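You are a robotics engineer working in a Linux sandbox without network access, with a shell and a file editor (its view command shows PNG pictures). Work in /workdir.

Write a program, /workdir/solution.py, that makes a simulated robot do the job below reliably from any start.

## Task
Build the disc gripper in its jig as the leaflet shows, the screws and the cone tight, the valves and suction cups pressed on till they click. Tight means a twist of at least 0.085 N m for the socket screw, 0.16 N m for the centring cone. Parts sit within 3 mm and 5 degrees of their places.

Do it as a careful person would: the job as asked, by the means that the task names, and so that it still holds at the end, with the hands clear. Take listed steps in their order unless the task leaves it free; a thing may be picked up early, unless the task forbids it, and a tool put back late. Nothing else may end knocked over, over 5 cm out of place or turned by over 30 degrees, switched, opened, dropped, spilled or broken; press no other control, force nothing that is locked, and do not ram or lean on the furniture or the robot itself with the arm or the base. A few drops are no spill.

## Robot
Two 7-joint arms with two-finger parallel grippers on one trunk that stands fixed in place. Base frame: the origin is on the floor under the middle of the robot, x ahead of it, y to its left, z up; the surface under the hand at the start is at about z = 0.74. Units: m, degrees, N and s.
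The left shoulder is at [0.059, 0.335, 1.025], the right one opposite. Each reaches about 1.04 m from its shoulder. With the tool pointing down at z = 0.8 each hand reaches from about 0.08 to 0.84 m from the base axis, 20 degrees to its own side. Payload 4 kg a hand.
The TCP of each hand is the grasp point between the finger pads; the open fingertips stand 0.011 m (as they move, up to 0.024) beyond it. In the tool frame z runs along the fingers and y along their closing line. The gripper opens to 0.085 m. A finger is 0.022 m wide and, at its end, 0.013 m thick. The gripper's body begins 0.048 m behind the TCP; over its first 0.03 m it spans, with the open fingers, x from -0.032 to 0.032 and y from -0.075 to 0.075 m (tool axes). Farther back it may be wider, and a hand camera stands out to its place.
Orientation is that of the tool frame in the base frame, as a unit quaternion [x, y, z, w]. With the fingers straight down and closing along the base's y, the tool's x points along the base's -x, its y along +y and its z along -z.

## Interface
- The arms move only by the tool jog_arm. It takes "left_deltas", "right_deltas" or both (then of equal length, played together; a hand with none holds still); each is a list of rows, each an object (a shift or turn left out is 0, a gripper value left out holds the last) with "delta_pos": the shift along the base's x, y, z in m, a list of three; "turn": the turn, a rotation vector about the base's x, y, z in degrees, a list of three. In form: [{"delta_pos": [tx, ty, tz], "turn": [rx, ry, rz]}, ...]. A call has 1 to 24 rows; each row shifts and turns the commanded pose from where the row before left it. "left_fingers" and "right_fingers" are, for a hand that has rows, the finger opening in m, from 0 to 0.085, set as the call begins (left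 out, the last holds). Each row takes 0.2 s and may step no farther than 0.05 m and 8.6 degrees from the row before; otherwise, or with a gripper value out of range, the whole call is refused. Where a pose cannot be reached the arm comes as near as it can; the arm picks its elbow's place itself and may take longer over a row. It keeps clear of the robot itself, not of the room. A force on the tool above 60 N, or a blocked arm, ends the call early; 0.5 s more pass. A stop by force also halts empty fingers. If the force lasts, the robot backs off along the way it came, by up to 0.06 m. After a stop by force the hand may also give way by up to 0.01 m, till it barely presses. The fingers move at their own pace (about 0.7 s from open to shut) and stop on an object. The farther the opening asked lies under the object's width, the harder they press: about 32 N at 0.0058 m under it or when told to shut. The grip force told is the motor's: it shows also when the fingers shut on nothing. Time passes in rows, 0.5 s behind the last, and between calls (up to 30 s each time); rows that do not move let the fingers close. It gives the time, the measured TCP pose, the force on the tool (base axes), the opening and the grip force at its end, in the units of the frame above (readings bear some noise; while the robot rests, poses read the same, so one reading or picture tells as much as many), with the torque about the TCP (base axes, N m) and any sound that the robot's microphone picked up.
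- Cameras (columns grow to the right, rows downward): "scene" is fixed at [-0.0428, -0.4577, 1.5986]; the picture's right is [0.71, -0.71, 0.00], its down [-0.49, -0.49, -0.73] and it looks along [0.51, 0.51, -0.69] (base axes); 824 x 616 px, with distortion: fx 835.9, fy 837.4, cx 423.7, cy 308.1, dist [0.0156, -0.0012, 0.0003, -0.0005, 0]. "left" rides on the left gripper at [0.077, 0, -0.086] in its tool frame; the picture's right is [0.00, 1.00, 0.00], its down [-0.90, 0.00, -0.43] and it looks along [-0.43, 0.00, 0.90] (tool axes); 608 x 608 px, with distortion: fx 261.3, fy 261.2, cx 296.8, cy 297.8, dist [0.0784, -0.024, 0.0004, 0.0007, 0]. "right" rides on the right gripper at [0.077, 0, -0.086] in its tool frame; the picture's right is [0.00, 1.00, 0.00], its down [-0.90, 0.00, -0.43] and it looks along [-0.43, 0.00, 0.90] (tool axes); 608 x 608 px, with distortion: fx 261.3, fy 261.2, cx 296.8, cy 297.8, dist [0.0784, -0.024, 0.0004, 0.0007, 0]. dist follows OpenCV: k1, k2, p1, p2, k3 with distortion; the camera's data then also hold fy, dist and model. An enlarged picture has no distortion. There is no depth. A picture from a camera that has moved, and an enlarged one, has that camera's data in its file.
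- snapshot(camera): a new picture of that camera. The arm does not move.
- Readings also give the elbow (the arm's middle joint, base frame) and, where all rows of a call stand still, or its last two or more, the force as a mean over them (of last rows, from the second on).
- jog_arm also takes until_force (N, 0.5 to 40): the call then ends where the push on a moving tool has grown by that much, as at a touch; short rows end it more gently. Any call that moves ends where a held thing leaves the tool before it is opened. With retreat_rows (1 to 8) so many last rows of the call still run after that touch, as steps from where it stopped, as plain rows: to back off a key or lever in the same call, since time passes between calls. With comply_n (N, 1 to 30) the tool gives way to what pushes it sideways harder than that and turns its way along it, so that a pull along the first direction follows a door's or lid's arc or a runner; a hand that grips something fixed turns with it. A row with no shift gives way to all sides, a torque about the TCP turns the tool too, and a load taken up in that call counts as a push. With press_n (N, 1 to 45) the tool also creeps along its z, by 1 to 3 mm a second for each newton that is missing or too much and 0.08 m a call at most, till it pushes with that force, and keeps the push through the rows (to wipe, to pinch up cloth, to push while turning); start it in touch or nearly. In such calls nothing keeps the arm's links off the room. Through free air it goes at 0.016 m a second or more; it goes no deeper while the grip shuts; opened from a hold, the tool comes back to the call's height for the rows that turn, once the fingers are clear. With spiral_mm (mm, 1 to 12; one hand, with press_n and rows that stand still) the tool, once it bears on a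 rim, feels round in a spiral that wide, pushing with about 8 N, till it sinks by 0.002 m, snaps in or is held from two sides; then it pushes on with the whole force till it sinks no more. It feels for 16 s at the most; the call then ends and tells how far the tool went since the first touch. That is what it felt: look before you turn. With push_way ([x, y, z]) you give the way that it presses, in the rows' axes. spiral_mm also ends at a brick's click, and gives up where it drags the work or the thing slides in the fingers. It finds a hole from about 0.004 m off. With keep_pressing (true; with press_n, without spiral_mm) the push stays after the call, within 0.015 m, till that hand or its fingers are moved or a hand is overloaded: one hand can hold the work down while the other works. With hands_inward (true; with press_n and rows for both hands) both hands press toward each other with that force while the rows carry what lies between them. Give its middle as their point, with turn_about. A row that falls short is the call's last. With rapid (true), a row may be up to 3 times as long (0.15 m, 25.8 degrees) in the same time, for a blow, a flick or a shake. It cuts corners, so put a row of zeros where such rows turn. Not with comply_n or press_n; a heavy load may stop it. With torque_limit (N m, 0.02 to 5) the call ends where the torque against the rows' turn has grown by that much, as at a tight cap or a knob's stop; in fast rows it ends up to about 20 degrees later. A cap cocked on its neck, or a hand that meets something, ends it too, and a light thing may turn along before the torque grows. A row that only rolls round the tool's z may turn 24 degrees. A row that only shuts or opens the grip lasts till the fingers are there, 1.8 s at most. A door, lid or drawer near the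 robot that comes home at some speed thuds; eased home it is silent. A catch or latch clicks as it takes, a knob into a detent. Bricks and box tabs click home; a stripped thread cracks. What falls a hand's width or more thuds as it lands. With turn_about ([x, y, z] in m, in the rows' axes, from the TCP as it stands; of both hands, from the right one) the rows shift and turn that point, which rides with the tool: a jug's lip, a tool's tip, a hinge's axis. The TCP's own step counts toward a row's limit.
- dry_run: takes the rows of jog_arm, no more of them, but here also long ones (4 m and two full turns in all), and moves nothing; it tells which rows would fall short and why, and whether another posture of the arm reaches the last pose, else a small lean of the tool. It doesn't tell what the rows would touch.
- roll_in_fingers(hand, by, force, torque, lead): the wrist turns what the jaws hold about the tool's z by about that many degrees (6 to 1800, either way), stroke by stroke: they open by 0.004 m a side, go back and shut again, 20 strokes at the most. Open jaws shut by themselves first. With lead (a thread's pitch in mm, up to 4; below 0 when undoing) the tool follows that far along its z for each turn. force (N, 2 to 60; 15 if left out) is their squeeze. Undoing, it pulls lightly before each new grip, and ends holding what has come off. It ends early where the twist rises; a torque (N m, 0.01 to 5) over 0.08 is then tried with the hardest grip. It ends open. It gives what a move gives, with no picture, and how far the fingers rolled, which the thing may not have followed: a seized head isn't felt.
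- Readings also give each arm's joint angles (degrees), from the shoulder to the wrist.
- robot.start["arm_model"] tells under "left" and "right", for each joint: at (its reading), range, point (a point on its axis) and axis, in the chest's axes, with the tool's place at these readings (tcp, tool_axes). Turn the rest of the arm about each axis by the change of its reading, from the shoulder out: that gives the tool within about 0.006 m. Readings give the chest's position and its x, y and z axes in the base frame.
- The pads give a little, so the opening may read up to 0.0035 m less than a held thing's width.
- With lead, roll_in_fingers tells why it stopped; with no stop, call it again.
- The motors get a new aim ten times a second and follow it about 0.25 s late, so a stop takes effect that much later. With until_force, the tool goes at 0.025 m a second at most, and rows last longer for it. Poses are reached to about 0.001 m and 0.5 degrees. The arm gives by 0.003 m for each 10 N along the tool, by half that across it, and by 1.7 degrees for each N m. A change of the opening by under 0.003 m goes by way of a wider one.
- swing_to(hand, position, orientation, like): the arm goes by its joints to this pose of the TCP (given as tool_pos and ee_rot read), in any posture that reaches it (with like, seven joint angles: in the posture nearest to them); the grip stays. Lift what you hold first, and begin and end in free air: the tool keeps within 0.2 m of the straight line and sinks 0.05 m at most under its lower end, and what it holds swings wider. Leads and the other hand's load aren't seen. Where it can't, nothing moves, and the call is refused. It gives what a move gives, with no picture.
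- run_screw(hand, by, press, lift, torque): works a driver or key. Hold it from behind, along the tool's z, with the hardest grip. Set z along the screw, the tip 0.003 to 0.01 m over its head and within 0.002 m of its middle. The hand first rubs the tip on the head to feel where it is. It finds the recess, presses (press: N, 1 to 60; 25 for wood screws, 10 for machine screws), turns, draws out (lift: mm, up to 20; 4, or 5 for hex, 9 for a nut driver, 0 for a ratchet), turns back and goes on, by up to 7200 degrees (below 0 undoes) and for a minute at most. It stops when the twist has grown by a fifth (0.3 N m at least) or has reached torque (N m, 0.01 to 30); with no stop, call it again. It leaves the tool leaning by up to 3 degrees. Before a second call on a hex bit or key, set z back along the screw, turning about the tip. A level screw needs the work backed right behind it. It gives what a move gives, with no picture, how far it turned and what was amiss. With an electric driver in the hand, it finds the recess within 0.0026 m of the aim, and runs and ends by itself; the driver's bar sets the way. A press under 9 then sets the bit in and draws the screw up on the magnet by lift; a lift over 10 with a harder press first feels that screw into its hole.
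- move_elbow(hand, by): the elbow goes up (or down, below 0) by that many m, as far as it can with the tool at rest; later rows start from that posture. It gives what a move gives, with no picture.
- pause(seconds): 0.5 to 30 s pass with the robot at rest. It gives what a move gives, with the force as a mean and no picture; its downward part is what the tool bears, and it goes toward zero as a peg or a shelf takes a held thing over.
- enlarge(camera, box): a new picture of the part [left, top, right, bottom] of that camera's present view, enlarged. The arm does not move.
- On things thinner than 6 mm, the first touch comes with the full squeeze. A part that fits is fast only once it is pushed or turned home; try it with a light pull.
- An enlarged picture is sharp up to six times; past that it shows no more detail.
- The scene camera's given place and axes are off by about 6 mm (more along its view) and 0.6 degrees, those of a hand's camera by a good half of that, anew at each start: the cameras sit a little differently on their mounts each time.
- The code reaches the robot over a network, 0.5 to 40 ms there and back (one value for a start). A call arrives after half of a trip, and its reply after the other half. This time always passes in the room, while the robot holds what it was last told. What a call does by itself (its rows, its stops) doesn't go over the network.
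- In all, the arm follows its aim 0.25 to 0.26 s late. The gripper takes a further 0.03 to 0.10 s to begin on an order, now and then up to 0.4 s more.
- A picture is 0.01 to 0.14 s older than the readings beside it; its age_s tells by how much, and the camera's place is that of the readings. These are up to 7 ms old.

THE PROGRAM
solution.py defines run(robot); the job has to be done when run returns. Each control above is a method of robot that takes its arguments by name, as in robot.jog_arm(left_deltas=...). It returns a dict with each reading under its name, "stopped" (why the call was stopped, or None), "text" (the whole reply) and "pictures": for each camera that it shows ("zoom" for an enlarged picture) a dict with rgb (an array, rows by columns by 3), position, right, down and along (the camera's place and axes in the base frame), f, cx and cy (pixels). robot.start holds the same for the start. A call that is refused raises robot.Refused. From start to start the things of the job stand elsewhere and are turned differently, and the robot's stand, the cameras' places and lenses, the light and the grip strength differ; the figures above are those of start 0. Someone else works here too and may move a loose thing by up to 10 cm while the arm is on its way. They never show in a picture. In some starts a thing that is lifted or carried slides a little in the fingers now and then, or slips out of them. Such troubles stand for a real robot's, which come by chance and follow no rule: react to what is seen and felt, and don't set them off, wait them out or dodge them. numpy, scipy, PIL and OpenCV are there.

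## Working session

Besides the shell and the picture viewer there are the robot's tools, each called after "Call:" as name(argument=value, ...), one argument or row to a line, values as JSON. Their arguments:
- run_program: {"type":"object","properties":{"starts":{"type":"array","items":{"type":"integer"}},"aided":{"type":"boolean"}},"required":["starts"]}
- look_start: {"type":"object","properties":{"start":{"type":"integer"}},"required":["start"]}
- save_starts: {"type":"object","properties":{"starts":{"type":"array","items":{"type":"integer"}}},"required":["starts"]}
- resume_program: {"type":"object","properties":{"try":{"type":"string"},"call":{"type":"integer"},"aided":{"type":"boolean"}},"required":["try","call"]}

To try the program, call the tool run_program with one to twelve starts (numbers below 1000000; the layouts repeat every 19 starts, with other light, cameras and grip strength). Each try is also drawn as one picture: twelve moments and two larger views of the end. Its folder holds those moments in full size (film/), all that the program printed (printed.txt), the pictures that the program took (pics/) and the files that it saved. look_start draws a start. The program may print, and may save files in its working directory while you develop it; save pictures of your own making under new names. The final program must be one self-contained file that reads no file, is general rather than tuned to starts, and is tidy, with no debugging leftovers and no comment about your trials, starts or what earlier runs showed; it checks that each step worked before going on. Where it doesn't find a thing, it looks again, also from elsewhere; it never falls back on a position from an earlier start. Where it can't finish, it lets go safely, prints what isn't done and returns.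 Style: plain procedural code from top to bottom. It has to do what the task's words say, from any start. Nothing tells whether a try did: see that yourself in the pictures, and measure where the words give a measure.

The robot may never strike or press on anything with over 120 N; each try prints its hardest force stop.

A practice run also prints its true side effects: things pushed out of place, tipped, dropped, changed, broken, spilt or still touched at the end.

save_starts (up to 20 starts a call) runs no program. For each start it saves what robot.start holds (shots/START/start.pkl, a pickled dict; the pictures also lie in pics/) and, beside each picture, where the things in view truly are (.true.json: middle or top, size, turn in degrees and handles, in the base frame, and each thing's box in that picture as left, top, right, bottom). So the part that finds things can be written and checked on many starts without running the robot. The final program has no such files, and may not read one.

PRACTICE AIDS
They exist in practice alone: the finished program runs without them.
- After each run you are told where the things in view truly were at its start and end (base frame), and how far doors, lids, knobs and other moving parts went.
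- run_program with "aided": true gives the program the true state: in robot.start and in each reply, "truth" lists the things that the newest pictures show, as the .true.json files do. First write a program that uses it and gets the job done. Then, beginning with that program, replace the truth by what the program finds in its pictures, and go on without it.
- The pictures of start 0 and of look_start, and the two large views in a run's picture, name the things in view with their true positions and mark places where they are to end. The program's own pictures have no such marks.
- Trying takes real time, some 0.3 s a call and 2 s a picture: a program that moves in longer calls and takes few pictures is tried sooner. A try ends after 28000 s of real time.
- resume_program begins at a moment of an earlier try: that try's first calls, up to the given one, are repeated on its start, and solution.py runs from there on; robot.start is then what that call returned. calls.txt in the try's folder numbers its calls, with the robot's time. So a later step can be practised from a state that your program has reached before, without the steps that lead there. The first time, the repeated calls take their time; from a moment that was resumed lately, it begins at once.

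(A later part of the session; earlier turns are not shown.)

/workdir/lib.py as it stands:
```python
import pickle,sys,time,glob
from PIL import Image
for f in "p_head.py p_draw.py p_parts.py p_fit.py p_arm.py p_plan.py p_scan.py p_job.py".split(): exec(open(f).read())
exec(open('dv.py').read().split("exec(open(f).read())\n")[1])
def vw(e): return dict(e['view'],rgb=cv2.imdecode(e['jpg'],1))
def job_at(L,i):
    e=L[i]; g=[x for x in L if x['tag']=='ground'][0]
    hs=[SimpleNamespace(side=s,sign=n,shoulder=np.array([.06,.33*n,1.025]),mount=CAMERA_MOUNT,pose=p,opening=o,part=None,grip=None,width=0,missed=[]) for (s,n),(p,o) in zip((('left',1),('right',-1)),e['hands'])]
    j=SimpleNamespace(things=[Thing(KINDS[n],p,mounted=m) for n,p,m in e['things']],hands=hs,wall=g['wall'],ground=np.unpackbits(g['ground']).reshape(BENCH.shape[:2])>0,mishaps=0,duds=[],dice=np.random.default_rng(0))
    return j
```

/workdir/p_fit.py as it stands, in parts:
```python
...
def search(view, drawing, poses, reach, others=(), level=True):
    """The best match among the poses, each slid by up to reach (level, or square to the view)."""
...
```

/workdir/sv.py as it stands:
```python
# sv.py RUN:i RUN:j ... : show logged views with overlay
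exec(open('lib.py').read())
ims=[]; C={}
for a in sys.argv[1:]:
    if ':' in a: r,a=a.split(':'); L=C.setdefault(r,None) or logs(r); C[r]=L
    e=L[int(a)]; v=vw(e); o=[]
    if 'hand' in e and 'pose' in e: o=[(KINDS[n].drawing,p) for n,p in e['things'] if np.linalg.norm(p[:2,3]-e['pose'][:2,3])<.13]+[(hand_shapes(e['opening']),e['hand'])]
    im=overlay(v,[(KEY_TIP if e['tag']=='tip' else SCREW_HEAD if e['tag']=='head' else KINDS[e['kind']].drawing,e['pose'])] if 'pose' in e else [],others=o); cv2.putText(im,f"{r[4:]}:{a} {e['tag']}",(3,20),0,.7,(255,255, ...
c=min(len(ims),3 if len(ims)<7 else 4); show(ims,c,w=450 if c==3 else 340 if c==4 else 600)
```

Call:
run_program(
  starts=[81,82,83,84,85,86,87,88,89,90,91,92],
)

```text
start 81: the program ran to its end; ended at 1863 s after 737 calls; force stops 0; side effects: none; picture: runs/039_start81/film.png
truly, at the start (base frame, m): wrist block middle [0.73, 0.129, 0.765], turned -156.0 degrees; cross plate middle [0.638, 0.529, 0.759], turned 73.0 degrees; coil spring middle [0.455, 0.158, 0.751], turned 55.0 degrees; coil spring middle [0.527, 0.037, 0.751], turned -4.0 degrees; coil spring middle [0.498, -0.03, 0.751], turned 139.0 degrees; coil spring middle [0.546, -0.03, 0.751], turned 108.0 degrees; socket screw middle [0.688, -0.07, 0.775], turned -90.0 degrees; socket screw middle [0.688, -0.11, 0.775], turned -90.0 degrees; centring cone middle [0.674, 0.265, 0.764], turned 103.0 degrees; red air valve middle [0.544, 0.336, 0.752], turned 94.0 degrees; red air valve middle [0.444, 0.443, 0.752], turned 40.0 degrees; red air valve middle [0.556, 0.254, 0.752], turned -82.0 degrees; red air valve middle [0.518, 0.1, 0.752], turned 116.0 degrees; suction cup middle [0.673, 0.048, 0.751], turned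 -25.0 degrees; suction cup middle [0.464, 0.115, 0.751], turned 129.0 degrees; suction cup middle [0.514, -0.232, 0.751], turned -125.0 degrees
truly, at the end (base frame, m): wrist block middle [0.568, 0.12, 0.79], turned -90.0 degrees; cross plate middle [0.568, 0.12, 0.822], turned 90.0 degrees; coil spring middle [0.516, 0.172, 0.821], turned 119.0 degrees; coil spring middle [0.62, 0.172, 0.821], turned -63.0 degrees; coil spring middle [0.62, 0.068, 0.821], turned 81.0 degrees; coil spring middle [0.516, 0.068, 0.821], turned 101.0 degrees; socket screw middle [0.568, 0.101, 0.805], turned -111.0 degrees; socket screw middle [0.568, 0.139, 0.805], turned 54.0 degrees; centring cone middle [0.568, 0.12, 0.835], turned 102.0 degrees; red air valve middle [0.536, 0.152, 0.823], turned 91.0 degrees; red air valve middle [0.6, 0.152, 0.823], turned 40.0 degrees; red air valve middle [0.536, 0.088, 0.823], turned -84.0 degrees; red air valve middle [0.6, 0.088, 0.823], turned -125.0 degrees; suction cup middle [0.516, 0.173, 0.844], turned 65.0 degrees; suction cup middle [0.621, 0.172, 0.844], turned 177.0 degrees; suction cup middle [0.62, 0.067, 0.844], turned -124.0 degrees
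Trying again, as the valve is in the way of the fingers.
Trying again, as the valve is in the way of the fingers.
Trying again, as the valve is in the way of the fingers.
Trying again, as the valve is in the way of the fingers.
Trying again, as the valve is in the way of the fingers.

start 82: the program ran to its end; ended at 845 s after 320 calls; force stops 0; side effects: none; picture: runs/039_start82/film.png
truly, at the start (base frame, m): wrist block middle [0.392, 0.127, 0.765], turned -81.0 degrees; cross plate middle [0.536, 0.253, 0.759], turned 117.0 degrees; coil spring middle [0.581, 0.095, 0.751], turned -134.0 degrees; coil spring middle [0.444, -0.174, 0.751], turned -148.0 degrees; coil spring middle [0.516, -0.412, 0.751], turned 97.0 degrees; coil spring middle [0.534, -0.366, 0.751], turned -72.0 degrees; socket screw middle [0.588, -0.17, 0.775], turned -90.0 degrees; socket screw middle [0.588, -0.21, 0.775], turned -90.0 degrees; centring cone middle [0.39, 0.276, 0.764], turned 115.0 degrees; red air valve middle [0.375, 0.362, 0.752], turned -93.0 degrees; red air valve middle [0.379, 0.217, 0.752], turned 74.0 degrees; red air valve middle [0.35, 0.459, 0.752], turned -18.0 degrees; red air valve middle [0.531, 0.107, 0.752], turned -101.0 degrees; suction cup middle [0.536, -0.08, 0.751], turned -60.0 degrees; suction cup middle [0.47, -0.097, 0.751], turned -168.0 degrees; suction cup middle [0.617, 0.041, 0.751], turned -39.0 degrees
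truly, at the end (base frame, m): wrist block middle [0.462, 0.023, 0.803], turned -96.0 degrees; cross plate middle [0.447, 0.014, 0.83], turned 84.0 degrees; coil spring middle [0.581, 0.095, 0.751], turned -134.0 degrees; coil spring middle [0.516, -0.412, 0.751], turned 97.0 degrees; coil spring middle [0.534, -0.366, 0.751], turned -72.0 degrees; centring cone middle [0.39, 0.276, 0.764], turned 115.0 degrees; red air valve middle [0.375, 0.362, 0.752], turned -93.0 degrees; red air valve middle [0.379, 0.217, 0.752], turned 74.0 degrees; red air valve middle [0.35, 0.459, 0.752], turned -18.0 degrees; red air valve middle [0.531, 0.107, 0.752], turned -101.0 degrees; suction cup middle [0.536, -0.08, 0.751], turned -60.0 degrees; suction cup middle [0.47, -0.097, 0.751], turned -168.0 degrees; suction cup middle [0.617, 0.041, 0.751], turned -39.0 degrees; t-handle hex key middle [0.588, -0.275, 0.822], turned -90.0 degrees; short tonearm middle [0.437, 0.845, 0.772], turned -90.0 degrees
Trying again, as the plate is not seen.
Trying again, as the plate is not seen.
Trying again, as the plate is not seen.
Trying again, as the plate is not seen.
Trying again, as the plate is not seen.
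Trying again, as the plate is not seen.
Trying again, as the plate is not seen.
Trying again, as the plate is not seen.
Trying again, as the plate is not seen.
Trying again, as the plate is not seen.
Trying again, as the plate is not seen.
Trying again, as the plate is not seen.
Trying again, as the plate is not seen.
Trying again, as the plate is not seen.
Trying again, as the plate is not seen.
Trying again, as the plate is not seen.
Trying again, as the plate is not seen.
Trying again, as the plate is not seen.
Trying again, as the plate is not seen.
Trying again, as the plate is not seen.
Stopped, as a step keeps failing. Still to do: screw the plate down and put the key back; screw the cone on; press the valves on; set the springs on the posts; press the cups on.

start 83: the program ran to its end; ended at 1841 s after 673 calls; force stops 0; side effects: none; picture: runs/039_start83/film.png
truly, at the start (base frame, m): wrist block middle [0.606, 0.345, 0.765], turned -121.0 degrees; cross plate middle [0.765, -0.036, 0.759], turned 1.0 degrees; coil spring middle [0.569, -0.184, 0.751], turned 152.0 degrees; coil spring middle [0.577, -0.503, 0.751], turned 171.0 degrees; coil spring middle [0.485, -0.054, 0.751], turned 125.0 degrees; coil spring middle [0.542, -0.133, 0.751], turned 138.0 degrees; socket screw middle [0.738, -0.27, 0.775], turned -90.0 degrees; socket screw middle [0.738, -0.31, 0.775], turned -90.0 degrees; centring cone middle [0.691, 0.101, 0.764], turned -142.0 degrees; red air valve middle [0.487, 0.237, 0.752], turned -90.0 degrees; red air valve middle [0.74, 0.094, 0.752], turned 5.0 degrees; red air valve middle [0.615, 0.098, 0.752], turned -98.0 degrees; red air valve middle [0.588, 0.264, 0.752], turned 24.0 degrees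; suction cup middle [0.532, -0.293, 0.751], turned -23.0 degrees; suction cup middle [0.735, -0.199, 0.751], turned -128.0 degrees; suction cup middle [0.585, -0.406, 0.751], turned 30.0 degrees
truly, at the end (base frame, m): wrist block middle [0.618, -0.08, 0.79], turned -90.0 degrees; cross plate middle [0.618, -0.08, 0.822], turned -89.0 degrees; coil spring middle [0.566, -0.132, 0.821], turned -11.0 degrees; coil spring middle [0.565, -0.028, 0.821], turned 123.0 degrees; coil spring middle [0.67, -0.131, 0.821], turned 101.0 degrees; socket screw middle [0.618, -0.099, 0.805], turned 65.0 degrees; centring cone middle [0.618, -0.08, 0.835], turned -171.0 degrees; red air valve middle [0.65, -0.111, 0.823], turned -86.0 degrees; red air valve middle [0.649, -0.047, 0.823], turned 6.0 degrees; red air valve middle [0.586, -0.112, 0.823], turned -98.0 degrees; red air valve middle [0.586, -0.048, 0.822], turned 9.0 degrees; suction cup middle [0.67, -0.027, 0.844], turned 60.0 degrees; suction cup middle [0.671, -0.131, 0.844], turned 176.0 degrees; suction cup middle [0.565, -0.028, 0.844], turned 31.0 degrees; suction cup middle [0.566, -0.132, 0.844], turned -150.0 degrees; short tonearm middle [0.587, 0.745, 0.772], turned -90.0 degrees
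Trying again, as the key has shifted in the fingers.
Trying again, as the cup does not click home.
Trying again, as the cup is not where it was.

start 84: the program ran to its end; ended at 1684 s after 631 calls; force stops 0; side effects: none; picture: runs/039_start84/film.png
truly, at the start (base frame, m): wrist block middle [0.573, 0.141, 0.765], turned -123.0 degrees; cross plate middle [0.616, 0.287, 0.759], turned -5.0 degrees; coil spring middle [0.621, -0.044, 0.751], turned 31.0 degrees; coil spring middle [0.499, -0.14, 0.751], turned 61.0 degrees; coil spring middle [0.442, -0.1, 0.751], turned -104.0 degrees; coil spring middle [0.382, -0.122, 0.751], turned 56.0 degrees; socket screw middle [0.638, -0.17, 0.775], turned -90.0 degrees; socket screw middle [0.638, -0.21, 0.775], turned -90.0 degrees; centring cone middle [0.62, -0.093, 0.764], turned 106.0 degrees; red air valve middle [0.38, 0.309, 0.752], turned 74.0 degrees; red air valve middle [0.524, 0.307, 0.752], turned -90.0 degrees; red air valve middle [0.387, 0.379, 0.752], turned 84.0 degrees; red air valve middle [0.684, 0.014, 0.752], turned 54.0 degrees; suction cup middle [0.399, 0.106, 0.751], turned -151.0 degrees; suction cup middle [0.426, -0.276, 0.751], turned 124.0 degrees; suction cup middle [0.616, 0.06, 0.751], turned -141.0 degrees
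truly, at the end (base frame, m): wrist block middle [0.518, 0.02, 0.79], turned -90.0 degrees; cross plate middle [0.518, 0.02, 0.822], turned -90.0 degrees; coil spring middle [0.57, -0.032, 0.821], turned 40.0 degrees; coil spring middle [0.57, 0.072, 0.821], turned 58.0 degrees; coil spring middle [0.466, -0.032, 0.821], turned -120.0 degrees; coil spring middle [0.466, 0.071, 0.821], turned 51.0 degrees; socket screw middle [0.518, 0.001, 0.805], turned 72.0 degrees; socket screw middle [0.518, 0.039, 0.805], turned 69.0 degrees; centring cone middle [0.518, 0.02, 0.835], turned 106.0 degrees; red air valve middle [0.486, 0.052, 0.823], turned 46.0 degrees; red air valve middle [0.486, -0.012, 0.823], turned 109.0 degrees; red air valve middle [0.55, 0.052, 0.823], turned 86.0 degrees; red air valve middle [0.55, -0.012, 0.823], turned 41.0 degrees; suction cup middle [0.465, 0.072, 0.844], turned -136.0 degrees; suction cup middle [0.57, 0.073, 0.844], turned 124.0 degrees; suction cup middle [0.466, -0.033, 0.844], turned -160.0 degrees
Trying again, as the block does not go in.
Trying again, as the key has shifted in the fingers.
Trying again, as the key has shifted in the fingers.
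Trying again, as the key needs a fresh grip.

start 85: the program ran to its end; ended at 2057 s after 805 calls; force stops 0; side effects: none; picture: runs/039_start85/film.png
truly, at the start (base frame, m): wrist block middle [0.47, 0.16, 0.765], turned -58.0 degrees; cross plate middle [0.6, 0.16, 0.759], turned -175.0 degrees; coil spring middle [0.513, -0.075, 0.751], turned -128.0 degrees; coil spring middle [0.779, -0.054, 0.751], turned -105.0 degrees; coil spring middle [0.461, -0.269, 0.751], turned -101.0 degrees; coil spring middle [0.728, -0.072, 0.751], turned -91.0 degrees; socket screw middle [0.688, -0.22, 0.775], turned -90.0 degrees; socket screw middle [0.688, -0.26, 0.775], turned -90.0 degrees; centring cone middle [0.531, -0.192, 0.764], turned -137.0 degrees; red air valve middle [0.459, 0.28, 0.752], turned -74.0 degrees; red air valve middle [0.606, 0.436, 0.752], turned 7.0 degrees; red air valve middle [0.504, 0.339, 0.752], turned 69.0 degrees; red air valve middle [0.648, 0.301, 0.752], turned -165.0 degrees; suction cup middle [0.635, -0.091, 0.751], turned 93.0 degrees; suction cup middle [0.729, -0.127, 0.751], turned 7.0 degrees; suction cup middle [0.462, -0.06, 0.751], turned 105.0 degrees
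truly, at the end (base frame, m): wrist block middle [0.568, -0.03, 0.79], turned -90.0 degrees; cross plate middle [0.568, -0.03, 0.822], turned 180.0 degrees; coil spring middle [0.62, 0.022, 0.821], turned -157.0 degrees; coil spring middle [0.516, -0.082, 0.821], turned -56.0 degrees; coil spring middle [0.62, -0.082, 0.821], turned -82.0 degrees; socket screw middle [0.568, -0.011, 0.805], turned 159.0 degrees; socket screw middle [0.568, -0.049, 0.805], turned 10.0 degrees; centring cone middle [0.568, -0.03, 0.835], turned -138.0 degrees; red air valve middle [0.6, -0.062, 0.823], turned -69.0 degrees; red air valve middle [0.536, -0.062, 0.823], turned 22.0 degrees; red air valve middle [0.536, 0.002, 0.823], turned 51.0 degrees; red air valve middle [0.6, 0.002, 0.823], turned -169.0 degrees; suction cup middle [0.516, 0.023, 0.844], turned -77.0 degrees; suction cup middle [0.516, -0.082, 0.844], turned 4.0 degrees; suction cup middle [0.621, 0.022, 0.844], turned 120.0 degrees; suction cup middle [0.62, -0.083, 0.844], turned 67.0 degrees
Trying again, as the cup is not where it was.
Trying again, as the screw does not go in.
Trying again, as the screw does not go in.
Trying again, as the screw has slipped from the fingers.
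Trying again, as the key has shifted in the fingers.
Trying again, as the key has shifted in the fingers.
Trying again, as the key needs a fresh grip.
Trying again, as the spring has shifted in the fingers.

start 86: the program ran to its end; ended at 1566 s after 594 calls; force stops 0; side effects: none; picture: runs/039_start86/film.png
truly, at the start (base frame, m): wrist block middle [0.476, 0.162, 0.765], turned -93.0 degrees; cross plate middle [0.592, -0.03, 0.759], turned 10.0 degrees; coil spring middle [0.379, 0.167, 0.751], turned 126.0 degrees; coil spring middle [0.569, 0.106, 0.751], turned 91.0 degrees; coil spring middle [0.45, -0.183, 0.751], turned 14.0 degrees; coil spring middle [0.357, -0.048, 0.751], turned -161.0 degrees; socket screw middle [0.588, -0.17, 0.775], turned -90.0 degrees; socket screw middle [0.588, -0.21, 0.775], turned -90.0 degrees; centring cone middle [0.497, -0.145, 0.764], turned 86.0 degrees; red air valve middle [0.442, 0.311, 0.752], turned -28.0 degrees; red air valve middle [0.398, 0.005, 0.752], turned -98.0 degrees; red air valve middle [0.511, 0.254, 0.752], turned 5.0 degrees; red air valve middle [0.315, 0.116, 0.752], turned 109.0 degrees; suction cup middle [0.341, -0.169, 0.751], turned -125.0 degrees; suction cup middle [0.39, 0.089, 0.751], turned -171.0 degrees; suction cup middle [0.397, -0.174, 0.751], turned -63.0 degrees
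truly, at the end (base frame, m): wrist block middle [0.468, 0.02, 0.79], turned -90.0 degrees; cross plate middle [0.468, 0.02, 0.822], turned 0.0 degrees; coil spring middle [0.52, 0.071, 0.821], turned 154.0 degrees; coil spring middle [0.52, -0.032, 0.821], turned 49.0 degrees; coil spring middle [0.416, -0.032, 0.821], turned 2.0 degrees; coil spring middle [0.416, 0.071, 0.821], turned -166.0 degrees; socket screw middle [0.468, 0.001, 0.805], turned -111.0 degrees; socket screw middle [0.468, 0.039, 0.805], turned -115.0 degrees; centring cone middle [0.468, 0.02, 0.835], turned 86.0 degrees; red air valve middle [0.436, -0.012, 0.823], turned -29.0 degrees; red air valve middle [0.436, 0.051, 0.823], turned 128.0 degrees; red air valve middle [0.5, -0.012, 0.823], turned -8.0 degrees; red air valve middle [0.5, 0.051, 0.823], turned 110.0 degrees; suction cup middle [0.52, -0.033, 0.844], turned 177.0 degrees; suction cup middle [0.52, 0.072, 0.844], turned -60.0 degrees; suction cup middle [0.415, -0.033, 0.844], turned -82.0 degrees

start 87: the program ran to its end; ended at 3511 s after 1505 calls; force stops 0; side effects: none; picture: runs/039_start87/film.png
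truly, at the start (base frame, m): wrist block middle [0.543, -0.012, 0.765], turned 108.0 degrees; cross plate middle [0.559, 0.445, 0.759], turned 102.0 degrees; coil spring middle [0.403, -0.259, 0.751], turned 105.0 degrees; coil spring middle [0.492, -0.139, 0.751], turned 97.0 degrees; coil spring middle [0.658, -0.06, 0.751], turned 139.0 degrees; coil spring middle [0.632, 0.033, 0.751], turned -78.0 degrees; socket screw middle [0.588, -0.12, 0.775], turned -90.0 degrees; socket screw middle [0.588, -0.16, 0.775], turned -90.0 degrees; centring cone middle [0.606, 0.138, 0.764], turned 41.0 degrees; red air valve middle [0.473, 0.308, 0.752], turned -136.0 degrees; red air valve middle [0.437, 0.175, 0.752], turned -130.0 degrees; red air valve middle [0.367, 0.012, 0.752], turned -169.0 degrees; red air valve middle [0.563, 0.206, 0.752], turned 9.0 degrees; suction cup middle [0.337, 0.2, 0.751], turned -77.0 degrees; suction cup middle [0.356, -0.085, 0.751], turned -54.0 degrees; suction cup middle [0.412, -0.139, 0.751], turned 36.0 degrees
truly, at the end (base frame, m): wrist block middle [0.468, 0.07, 0.79], turned -90.0 degrees; cross plate middle [0.468, 0.071, 0.822], turned 0.0 degrees; coil spring middle [0.416, 0.122, 0.821], turned 107.0 degrees; coil spring middle [0.417, 0.018, 0.821], turned 84.0 degrees; coil spring middle [0.52, 0.123, 0.821], turned 128.0 degrees; coil spring middle [0.521, 0.019, 0.821], turned -81.0 degrees; socket screw middle [0.468, 0.089, 0.805], turned 151.0 degrees; socket screw middle [0.468, 0.051, 0.805], turned 57.0 degrees; centring cone middle [0.468, 0.071, 0.835], turned 71.0 degrees; red air valve middle [0.437, 0.038, 0.823], turned 63.0 degrees; red air valve middle [0.436, 0.102, 0.823], turned 83.0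 degrees; red air valve middle [0.5, 0.103, 0.823], turned -170.0 degrees; red air valve middle [0.5, 0.039, 0.823], turned -22.0 degrees; suction cup middle [0.416, 0.018, 0.844], turned -90.0 degrees; suction cup middle [0.521, 0.019, 0.844], turned -56.0 degrees; suction cup middle [0.52, 0.123, 0.844], turned 34.0 degrees
Trying again, as the block has slipped from the fingers.
Trying again, as the screw has shifted in the fingers.
Trying again, as the screw does not stand where it was put.
Trying again, as the screw lies where no hand can get at it.
Trying again, as the screw lies where no hand can get at it.
Trying again, as the screw lies where no hand can get at it.
Trying again, as the screw lies where no hand can get at it.
Trying again, as the screw lies where no hand can get at it.
Trying again, as the screw lies where no hand can get at it.
Trying again, as the screw lies where no hand can get at it.
Trying again, as the screw lies where no hand can get at it.
Trying again, as the screw lies where no hand can get at it.
Trying again, as the screw lies where no hand can get at it.
Trying again, as the screw lies where no hand can get at it.
Trying again, as the screw lies where no hand can get at it.
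Trying again, as the screw lies where no hand can get at it.
Trying again, as the screw lies where no hand can get at it.
Trying again, as the screw lies where no hand can get at it.
Trying again, as the screw lies where no hand can get at it.
Trying again, as the screw lies where no hand can get at it.
Trying again, as the screw is not between the fingers.
Trying again, as the key has shifted in the fingers.
Trying again, as the key has shifted in the fingers.

start 88: the program ran to its end; ended at 1564 s after 577 calls; force stops 0; side effects: none; picture: runs/039_start88/film.png
truly, at the start (base frame, m): wrist block middle [0.581, 0.166, 0.765], turned -4.0 degrees; cross plate middle [0.711, 0.418, 0.759], turned 88.0 degrees; coil spring middle [0.557, -0.293, 0.751], turned -178.0 degrees; coil spring middle [0.523, -0.042, 0.751], turned -100.0 degrees; coil spring middle [0.432, -0.25, 0.751], turned -104.0 degrees; coil spring middle [0.553, -0.395, 0.751], turned 111.0 degrees; socket screw middle [0.688, -0.17, 0.775], turned -90.0 degrees; socket screw middle [0.688, -0.21, 0.775], turned -90.0 degrees; centring cone middle [0.518, 0.398, 0.764], turned 176.0 degrees; red air valve middle [0.687, 0.285, 0.752], turned 31.0 degrees; red air valve middle [0.691, 0.039, 0.752], turned -104.0 degrees; red air valve middle [0.495, 0.188, 0.752], turned -127.0 degrees; red air valve middle [0.634, 0.061, 0.752], turned 42.0 degrees; suction cup middle [0.678, 0.102, 0.751], turned 54.0 degrees; suction cup middle [0.459, -0.08, 0.751], turned 59.0 degrees; suction cup middle [0.487, 0.092, 0.751], turned 61.0 degrees
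truly, at the end (base frame, m): wrist block middle [0.568, 0.02, 0.79], turned -89.0 degrees; cross plate middle [0.568, 0.02, 0.822], turned 0.0 degrees; coil spring middle [0.62, 0.072, 0.821], turned -162.0 degrees; coil spring middle [0.516, 0.071, 0.821], turned 55.0 degrees; coil spring middle [0.517, -0.033, 0.821], turned 92.0 degrees; coil spring middle [0.621, -0.032, 0.821], turned 122.0 degrees; socket screw middle [0.568, 0.039, 0.805], turned 59.0 degrees; socket screw middle [0.568, 0.001, 0.805], turned -110.0 degrees; centring cone middle [0.568, 0.02, 0.835], turned 176.0 degrees; red air valve middle [0.536, 0.051, 0.823], turned 2.0 degrees; red air valve middle [0.537, -0.012, 0.823], turned -71.0 degrees; red air valve middle [0.6, -0.012, 0.823], turned -136.0 degrees; red air valve middle [0.6, 0.052, 0.823], turned -123.0 degrees; suction cup middle [0.516, -0.033, 0.844], turned 25.0 degrees; suction cup middle [0.62, 0.073, 0.844], turned 60.0 degrees; suction cup middle [0.621, -0.032, 0.844], turned 46.0 degrees

start 89: the program ran to its end; ended at 1608 s after 597 calls; force stops 0; side effects: none; picture: runs/039_start89/film.png
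truly, at the start (base frame, m): wrist block middle [0.647, 0.063, 0.765], turned -29.0 degrees; cross plate middle [0.705, 0.328, 0.759], turned 142.0 degrees; coil spring middle [0.56, -0.286, 0.751], turned 117.0 degrees; coil spring middle [0.669, -0.028, 0.751], turned -102.0 degrees; coil spring middle [0.491, 0.089, 0.751], turned -161.0 degrees; coil spring middle [0.624, -0.383, 0.751], turned 80.0 degrees; socket screw middle [0.688, -0.17, 0.775], turned -90.0 degrees; socket screw middle [0.688, -0.21, 0.775], turned -90.0 degrees; centring cone middle [0.496, -0.099, 0.764], turned -168.0 degrees; red air valve middle [0.416, 0.206, 0.752], turned -108.0 degrees; red air valve middle [0.528, 0.117, 0.752], turned -95.0 degrees; red air valve middle [0.53, 0.267, 0.752], turned 174.0 degrees; red air valve middle [0.457, 0.008, 0.752], turned 84.0 degrees; suction cup middle [0.628, -0.102, 0.751], turned -122.0 degrees; suction cup middle [0.712, -0.091, 0.751], turned 31.0 degrees; suction cup middle [0.505, -0.169, 0.751], turned 45.0 degrees
truly, at the end (base frame, m): wrist block middle [0.568, 0.02, 0.79], turned -89.0 degrees; cross plate middle [0.568, 0.02, 0.822], turned 91.0 degrees; coil spring middle [0.619, 0.073, 0.821], turned -2.0 degrees; coil spring middle [0.515, 0.071, 0.821], turned -93.0 degrees; coil spring middle [0.621, -0.031, 0.821], turned -157.0 degrees; coil spring middle [0.517, -0.032, 0.821], turned 125.0 degrees; socket screw middle [0.568, 0.039, 0.805], turned 69.0 degrees; socket screw middle [0.568, 0.001, 0.805], turned -123.0 degrees; centring cone middle [0.568, 0.02, 0.835], turned -167.0 degrees; red air valve middle [0.537, -0.012, 0.823], turned -106.0 degrees; red air valve middle [0.601, -0.011, 0.823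], turned -37.0 degrees; red air valve middle [0.536, 0.052, 0.823], turned 146.0 degrees; red air valve middle [0.6, 0.053, 0.823], turned 116.0 degrees; suction cup middle [0.621, -0.031, 0.844], turned -120.0 degrees; suction cup middle [0.517, -0.033, 0.844], turned 30.0 degrees; suction cup middle [0.515, 0.072, 0.844], turned 47.0 degrees

start 90: the program ran to its end; ended at 1778 s after 688 calls; force stops 0; side effects: none; picture: runs/039_start90/film.png
truly, at the start (base frame, m): wrist block middle [0.373, 0.036, 0.765], turned -178.0 degrees; cross plate middle [0.561, 0.185, 0.759], turned -15.0 degrees; coil spring middle [0.414, -0.478, 0.751], turned 75.0 degrees; coil spring middle [0.536, -0.075, 0.751], turned -63.0 degrees; coil spring middle [0.418, -0.388, 0.751], turned -145.0 degrees; coil spring middle [0.474, -0.444, 0.751], turned -32.0 degrees; socket screw middle [0.588, -0.27, 0.775], turned -90.0 degrees; socket screw middle [0.588, -0.31, 0.775], turned -90.0 degrees; centring cone middle [0.39, 0.226, 0.764], turned -78.0 degrees; red air valve middle [0.448, 0.061, 0.752], turned 106.0 degrees; red air valve middle [0.448, 0.226, 0.752], turned 161.0 degrees; red air valve middle [0.534, -0.162, 0.752], turned -29.0 degrees; red air valve middle [0.545, -0.03, 0.752], turned 47.0 degrees; suction cup middle [0.621, -0.106, 0.751], turned -97.0 degrees; suction cup middle [0.601, 0.059, 0.751], turned -102.0 degrees; suction cup middle [0.501, -0.003, 0.751], turned -119.0 degrees
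truly, at the end (base frame, m): wrist block middle [0.468, -0.08, 0.79], turned -90.0 degrees; cross plate middle [0.468, -0.08, 0.822], turned -90.0 degrees; coil spring middle [0.52, -0.028, 0.821], turned 126.0 degrees; coil spring middle [0.416, -0.028, 0.821], turned -19.0 degrees; coil spring middle [0.52, -0.131, 0.821], turned -144.0 degrees; coil spring middle [0.416, -0.132, 0.821], turned -20.0 degrees; socket screw middle [0.468, -0.099, 0.805], turned 103.0 degrees; socket screw middle [0.468, -0.061, 0.805], turned 57.0 degrees; centring cone middle [0.468, -0.08, 0.835], turned -93.0 degrees; red air valve middle [0.5, -0.048, 0.823], turned 114.0 degrees; red air valve middle [0.436, -0.112, 0.823], turned 163.0 degrees; red air valve middle [0.5, -0.112, 0.823], turned -31.0 degrees; red air valve middle [0.436, -0.048, 0.823], turned 35.0 degrees; suction cup middle [0.416, -0.027, 0.844], turned -94.0 degrees; suction cup middle [0.416, -0.132, 0.844], turned -102.0 degrees; suction cup middle [0.521, -0.027, 0.844], turned -119.0 degrees
Trying again, as the cup is not where it was.
Trying again, as the screw has shifted in the fingers.

start 91: the program ran to its end; ended at 1529 s after 560 calls; force stops 0; side effects: none; picture: runs/039_start91/film.png
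truly, at the start (base frame, m): wrist block middle [0.465, -0.112, 0.765], turned -146.0 degrees; cross plate middle [0.51, 0.237, 0.759], turned 58.0 degrees; coil spring middle [0.444, -0.298, 0.751], turned 110.0 degrees; coil spring middle [0.705, -0.211, 0.751], turned 41.0 degrees; coil spring middle [0.417, -0.213, 0.751], turned 151.0 degrees; coil spring middle [0.541, -0.462, 0.751], turned 148.0 degrees; socket screw middle [0.638, -0.22, 0.775], turned -90.0 degrees; socket screw middle [0.638, -0.26, 0.775], turned -90.0 degrees; centring cone middle [0.696, 0.048, 0.764], turned 7.0 degrees; red air valve middle [0.411, 0.106, 0.752], turned -153.0 degrees; red air valve middle [0.365, 0.272, 0.752], turned 6.0 degrees; red air valve middle [0.399, 0.389, 0.752], turned 51.0 degrees; red air valve middle [0.44, -0.033, 0.752], turned 10.0 degrees; suction cup middle [0.556, -0.234, 0.751], turned -26.0 degrees; suction cup middle [0.587, -0.163, 0.751], turned -156.0 degrees; suction cup middle [0.56, -0.417, 0.751], turned -17.0 degrees
truly, at the end (base frame, m): wrist block middle [0.518, -0.029, 0.79], turned -90.0 degrees; cross plate middle [0.518, -0.029, 0.822], turned 0.0 degrees; coil spring middle [0.571, -0.081, 0.821], turned 111.0 degrees; coil spring middle [0.57, 0.023, 0.821], turned 53.0 degrees; coil spring middle [0.466, 0.022, 0.821], turned 144.0 degrees; coil spring middle [0.467, -0.082, 0.821], turned -123.0 degrees; socket screw middle [0.518, -0.01, 0.805], turned 78.0 degrees; socket screw middle [0.518, -0.048, 0.805], turned -119.0 degrees; centring cone middle [0.518, -0.029, 0.835], turned -112.0 degrees; red air valve middle [0.55, 0.003, 0.823], turned -167.0 degrees; red air valve middle [0.486, 0.002, 0.823],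 turned -7.0 degrees; red air valve middle [0.55, -0.061, 0.823], turned 7.0 degrees; red air valve middle [0.487, -0.061, 0.823], turned -50.0 degrees; suction cup middle [0.57, 0.023, 0.844], turned -28.0 degrees; suction cup middle [0.571, -0.081, 0.844], turned -154.0 degrees; suction cup middle [0.466, -0.082, 0.844], turned -48.0 degrees
Trying again, as the valve has shifted in the fingers.

start 92: the program ran to its end; ended at 1560 s after 581 calls; force stops 0; side effects: none; picture: runs/039_start92/film.png
truly, at the start (base frame, m): wrist block middle [0.629, 0.179, 0.765], turned -174.0 degrees; cross plate middle [0.78, 0.32, 0.759], turned -85.0 degrees; coil spring middle [0.657, 0.123, 0.751], turned -124.0 degrees; coil spring middle [0.717, -0.071, 0.751], turned 53.0 degrees; coil spring middle [0.786, -0.041, 0.751], turned 56.0 degrees; coil spring middle [0.593, -0.261, 0.751], turned 166.0 degrees; socket screw middle [0.738, -0.17, 0.775], turned -90.0 degrees; socket screw middle [0.738, -0.21, 0.775], turned -90.0 degrees; centring cone middle [0.642, 0.282, 0.764], turned -12.0 degrees; red air valve middle [0.52, 0.521, 0.752], turned 158.0 degrees; red air valve middle [0.65, 0.44, 0.752], turned 155.0 degrees; red air valve middle [0.717, 0.062, 0.752], turned -82.0 degrees; red air valve middle [0.604, 0.401, 0.752], turned -154.0 degrees; suction cup middle [0.729, 0.186, 0.751], turned -20.0 degrees; suction cup middle [0.668, 0.078, 0.751], turned 110.0 degrees; suction cup middle [0.602, -0.112, 0.751], turned 95.0 degrees
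truly, at the end (base frame, m): wrist block middle [0.618, 0.02, 0.79], turned -90.0 degrees; cross plate middle [0.618, 0.021, 0.822], turned 180.0 degrees; coil spring middle [0.67, 0.072, 0.821], turned -147.0 degrees; coil spring middle [0.566, 0.073, 0.821], turned 80.0 degrees; coil spring middle [0.565, -0.031, 0.821], turned -144.0 degrees; coil spring middle [0.67, -0.032, 0.821], turned 166.0 degrees; socket screw middle [0.618, 0.001, 0.805], turned 68.0 degrees; socket screw middle [0.618, 0.039, 0.805], turned 41.0 degrees; centring cone middle [0.618, 0.021, 0.835], turned -10.0 degrees; red air valve middle [0.65, -0.012, 0.823], turned 83.0 degrees; red air valve middle [0.65, 0.052, 0.823], turned -38.0 degrees; red air valve middle [0.586, 0.053, 0.823], turned -98.0 degrees; red air valve middle [0.586, -0.011, 0.823], turned -157.0 degrees; suction cup middle [0.671, 0.072, 0.844], turned -20.0 degrees; suction cup middle [0.565, -0.031, 0.844], turned 111.0 degrees; suction cup middle [0.566, 0.073, 0.844], turned 93.0 degrees
```

```bash
cd /workdir; cat tr.sh; python3 rep.py 039_start82 | cut -c1-700 | head -8; grep -n "== plate\|== screw" runs/039_start82/trace.txt | head
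```

```text
#!/bin/bash
# tr.sh RUN 'sed range' : compact trace
sed -n "$2p" runs/$1/trace.txt | sed -E "s/ e \[[^]]*\]//; s/ jog_ / /; s/ (J) \[([^]]*)\] E ([^ ]*)/${J:+ J[\2] E\3}/; s/'(left|right)_fingers': /f/; s/'//g; s/until_force: /uf/; s/  +/ /g; s/\[ /[/g; s/stopped in row [0-9]+ \((left|right) hand\): //; s/the commanded pose is now the measured one//; s/the (left|right) tool went since the first touch/went/" | if [ -z "$3" ]; then sed -E 's/ T \[[^]]*\]//'; else cat; fi | cut -c1-${W:-200}
039_start82 t=844.6 scans 11 strokes 8/14 SWING#19 |block |plate gplate:17[2.1,-0.1,0.8,-0.0,0.0,-0.0]0.86 |screw mscrew:20[-2.8,-6.1,-2.0]0.72 spiral |(r,room 4.2,4.2,lean 12) mscrew:25[0.6,-3.3,-1.1]0.85 gscrew:26[0.0,-1.6,-0.3,4.4,0.4,-0.0]0.76 spiral |key mkey:30[-4.9,-3.9,-0.0]0.9 mplate:64[5.6,-1.5,0.6]0.16 UNSEEN 
  !!#227 586.8 the plate is not seen mplate:66[2.1,-0.9,2.1]0.14 UNSEEN 
  !!#231 598.5 the plate is not seen mplate:68[3.9,-2.6,-0.7]0.15 UNSEEN 
  !!#235 610.4 the plate is not seen mplate:70[2.1,-0.3,-0.0]0.14 UNSEEN 
  !!#239 619.5 the plate is not seen mplate:72[2.1,0.8,-0.0]0.16 UNSEEN 
  !!#243 631.6 the plate is not seen mplate:74[-5.9,3.3,-0.4]0.14 UNSEEN 
  !!#247 643.5 the plate is not seen mplate:76[1.8,0.8,-1.3]0.16 UNSEEN 
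  !!#251 655.3 the plate is not seen mplate:78[4.0,-3.4,0.1]0.13 UNSEEN 
52:== plate ('left', 25.4, 25.4, 0) 0.1
72:== screw ('right', 2.0, 2.0, 0) 0.3
94:== screw ('right', 4.2, 4.2, 12) 0.4
```

```bash
cd /workdir; n=$(grep -n "^#227 " runs/039_start82/trace.txt | cut -d: -f1); W=170 ./tr.sh 039_start82 $((n-42)),$((n+2)) T; python3 sv.py 039_start82:64 66
```

```text
#189 495.9 r [468. 38.7 814.5] y41 F [-0.3, 0.1, 2.9] T [0.0, 0.06, 0.03] o 0.0155 43.6 
#190 501.7 r {torque_limit: 0.1} [467.9 38.6 814. ] y-136 F [0.5, -1.4, 3.1] T [-0.05, -0.12, 0.03] o 0.0155 43.4 
#191 506.1 r {torque_limit: 0.1} [468. 38.7 813.6] y-268 F [-0.4, -1.4, 3.0] T [-0.03, 0.02, 0.0] o 0.0155 44.0 
#192 506.9 r [468. 38.7 813.6] y-264 F [0.2, -1.1, 3.6] T [-0.14, 0.01, -0.02] o 0.0155 43.2 
#193 508.5 r [468.2 38.8 823.6] y-264 F [0.3, 0.4, -0.9] T [-0.02, -0.03, 0.04] o 0.0155 43.7 
#194 513.9 r [472.5 41.5 823.4] y-81 F [-0.9, 0.5, -0.4] T [0.01, 0.0, 0.04] o 0.0155 43.6 
#195 517.8 r [475.4 42.7 823.3] y32 F [0.6, -0.5, -0.7] T [-0.01, -0.03, 0.01] o 0.0155 43.4 
 tip 55 [0.27 0.06 101.62] 0.93
 head 56 [-1.2 -0.6 -0. 0. 0. -49.4] [467.1 38. 819.2] 0.77
#197 520.4 r [467.3 38.1 822.2] y43 F [0.5, -0.1, -0.1] T [0.02, -0.01, 0.01] o 0.0155 43.2 
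#198 523.1 r [467.3 38.1 813.8] y43 F [-1.0, -0.2, 6.9] T [-0.09, 0.1, 0.01] o 0.0155 43.6 
#199 524.7 r [467.2 38.1 822.8] y43 F [-0.4, 0.3, -0.6] T [0.0, 0.02, -0.02] o 0.0155 44.2 
#200 527.5 r [474.5 35.7 823.3] y-17 F [0.3, 0.1, 0.0] T [0.0, 0.03, 0.02] o 0.0155 43.5 
 tip 57 [0.29 0.04 101.62] 0.93
 head 58 [-0.1 1.9 -0. 0. 0. 0.8] [467. 39.9 819.2] 0.76
#202 529.9 r [466.8 40.1 822.3] y-16 F [-0.3, 0.0, -1.3] T [0.0, 0.0, 0.0] o 0.0155 43.3 
#203 532.7 r [466.8 40.1 813.9] y-16 F [-0.1, -1.1, 6.5] T [-0.09, 0.17, 0.01] o 0.0155 44.1 
#204 534.2 r [466.7 40.1 822.9] y-16 F [-0.4, -0.4, -0.8] T [0.02, -0.02, -0.05] o 0.0155 43.9 
#205 535.4 r [474.9 37.7 823.2] y-16 F [0.0, -0.2, 0.0] T [0.02, 0.01, 0.01] o 0.0155 43.3 
 tip 59 [0.29 -0.01 101.62] 0.95
 head 60 [1.3 -1.4 -0. 0. 0. -0.4] [468.3 38.5 819.2] 0.77
#207 537.5 r [468.5 38.5 822.3] y-17 F [0.6, -0.3, -0.3] T [0.02, -0.02, 0.03] o 0.0155 44.0 
#208 540.3 r [468.6 38.5 813.9] y-17 F [-0.3, 0.5, 1.5] T [0.09, 0.11, 0.02] o 0.0155 43.8 
#209 545.8 r {torque_limit: 0.1} [468.6 38.5 813.4] y-194 F [-1.8, -0.1, 0.5] T [-0.05, 0.17, -0.01] o 0.0155 43.9 
#210 548.6 r {torque_limit: 0.1} [468.9 38.7 813.2] y-268 F [-0.9, 2.2, -0.2] T [0.15, 0.05, 0.01] o 0.0155 43.9 
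#211 549.3 r [468.9 38.8 813.2] y-264 F [-0.2, 2.1, -0.3] T [0.12, -0.03, -0.01] o 0.0155 44.3 
#212 550.9 r [468.9 38.6 823.2] y-264 F [0.1, -1.0, -0.6] T [0.0, 0.0, -0.02] o 0.0155 43.7 
#213 556.3 r [472.8 41.6 822.7] y-81 F [-0.5, 0.2, -1.1] T [-0.01, -0.03, 0.0] o 0.0155 43.7 
#214 560.2 r [474.9 42.8 822.4] y32 F [0.1, 0.1, -1.1] T [0.04, 0.0, -0.02] o 0.0155 44.2 
 tip 61 [0.29 -0. 101.62] 0.92
 head 62 [-0.6 -0.1 -0. -0. -0. -111.9] [467.7 38.5 818.4] 0.74
#216 562.8 r [467.7 38.5 821.4] y41 F [0.6, 0.1, -1.1] T [0.0, 0.01, -0.01] o 0.0155 43.3 
#217 565.6 r [467.5 38.5 813. ] y41 F [-0.6, 1.2, -0.7] T [0.16, 0.02, 0.0] o 0.0155 44.2 
#218 571.2 r {torque_limit: 0.1} [467.6 38.3 812.5] y-136 F [1.2, -0.1, 0.9] T [0.08, -0.05, 0.01] o 0.0155 43.6 
#219 573.0 r {torque_limit: 0.1} [467.9 38.7 812.4] y-171 F [0.6, 0.8, 1.1] T [0.06, -0.01, -0.01] o 0.0155 43.5 [the torque grew by the amount asked; ]
#220 574.3 r [467.7 38.7 812.4] y-174 F [-0.7, -0.7, 2.6] T [0.0, 0.01, 0.06] o 0.0155 43.7 
#221 575.7 r [467.7 38.7 812.4] y-176 F [0.3, -0.1, 2.1] T [0.0, -0.14, 0.09] o 0.0155 43.1 
#222 577.0 r [467.8 38.7 812.4] y-178 F [0.9, 1.0, 0.0] T [0.14, -0.17, 0.17] o 0.0155 43.6 
#223 577.8 r [467.7 38.9 812.7] y-175 F [0.1, 0.5, 0.2] T [0.01, 0.03, 0.0] o 0.0155 43.9 
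#224 579.4 r [467.7 38.9 822.7] y-175 F [-0.7, -1.9, -5.1] T [-0.13, 0.02, 0.0] o 0.0155 43.6 
 handle 63 [-1.42 0. 102.73] 
#226 585.4 r [488.3 -0.3 846. ] y-3 F [0.6, -0.6, -0.8] T [0.01, -0.04, 0.01] o 0.0155 43.6 
#227 586.8 r [488.9 -1.1 846.3] y0 F [-0.2, 0.4, -0.4] T [0.0, 0.04, -0.01] o 0.0155 44.3 
 measure plate 64 [5.6 -1.5 0.6 0. 0. -3.4] [466.8 18.5 803.1] 0.16 UNSEEN
!! TROUBLE the plate is not seen
```

View /tmp/a.png

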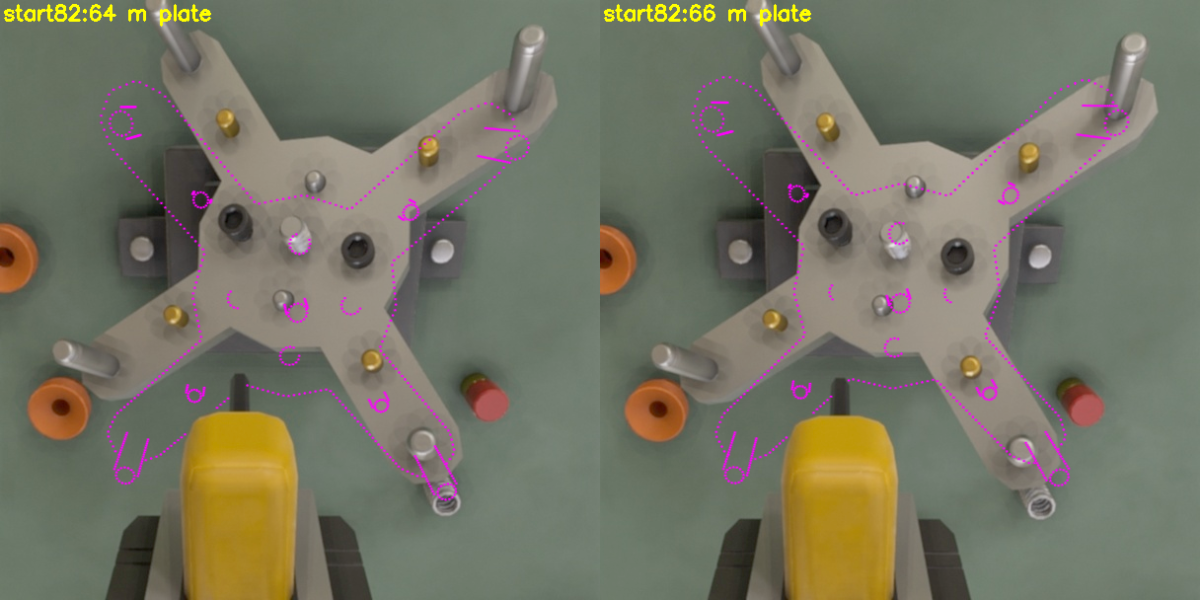

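```bash
cd /workdir; cat > /tmp/t.py <<'E'
import re,glob,numpy as np
nums=lambda s:[float(x) for x in re.findall(r'-?\d+\.?\d*',s)]
R=[]; W=[]
for r in sorted(glob.glob('runs/0[23]*')):
    try: T=[l for l in open(r+'/trace.txt').read().split('\n') if l.startswith('#') and ' F [' in l]
    except: continue
    P=[(nums(l[l.index(' F ['):])[:6],float(re.search(r' y(-?\d+) ',l).group(1)),nums(re.search(r'\[([^\]]*)\] y',l).group(1))[2],l) for l in T]
    for i in range(3,len(P)-2):
        if 3<=P[i][1]-P[i-1][1]<=5 and abs(P[i+1][2]-P[i][2]-10)<1.5 and P[i][2]<825 and ' o 0.01' in P[i][3]:
            tight=P[i-1][0][5]>=0.15
            R.append((tight,P[i][0][5],P[i+1][0][2],np.hypot(*P[i][0][:2]),P[i-1][0][5]))
            if P[i+1][0][2]<-2.6: print(r[5:],P[i+1][3][:5],tight,P[i-1][0],P[i][0],P[i+1][0],P[i+2][0][:3])
            if tight: W.append([P[k][0][5] if abs(P[k][1]-P[i-1][1])<12 else np.nan for k in range(i-4,i+1)])
R=np.array(R)
for t in (0,1):
    a=R[R[:,0]==t]; print(t,len(a),'Tz after back',a[:,1].mean().round(3),a[:,1].std().round(3),'Fz',a[:,2].mean().round(2),a[:,2].std().round(2),np.sort(a[:,2])[:8])
print(np.nanmean(W,0).round(3))
E
python3 /tmp/t.py
```

```text
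028_start58 #275  True [0.5, -0.3, 0.7, 0.03, 0.03, 0.16] [0.2, -0.3, 0.8, -0.01, 0.03, 0.01] [-0.3, -1.9, -4.5, -0.13, 0.05, 0.01] [-0.2, -0.2, -1.3]
030_start64 #236  True [1.2, 1.3, 0.1, 0.05, -0.03, 0.18] [0.7, 0.6, 0.7, 0.14, -0.03, 0.01] [-0.2, -1.4, -4.3, -0.1, 0.03, 0.02] [-1.1, -0.2, -0.5]
039_start82 #224  True [0.9, 1.0, 0.0, 0.14, -0.17, 0.17] [0.1, 0.5, 0.2, 0.01, 0.03, 0.0] [-0.7, -1.9, -5.1, -0.13, 0.02, 0.0] [0.6, -0.6, -0.8]
0 632 Tz after back -0.001 0.021 Fz -0.43 0.51 [-2.1 -1.9 -1.8 -1.7 -1.6 -1.5 -1.5 -1.5]
1 87 Tz after back 0.001 0.017 Fz -0.59 0.95 [-5.1 -4.5 -4.3 -1.7 -1.4 -1.4 -1.4 -1.4]
[0.048 0.084 0.121 0.177 0.001]
```

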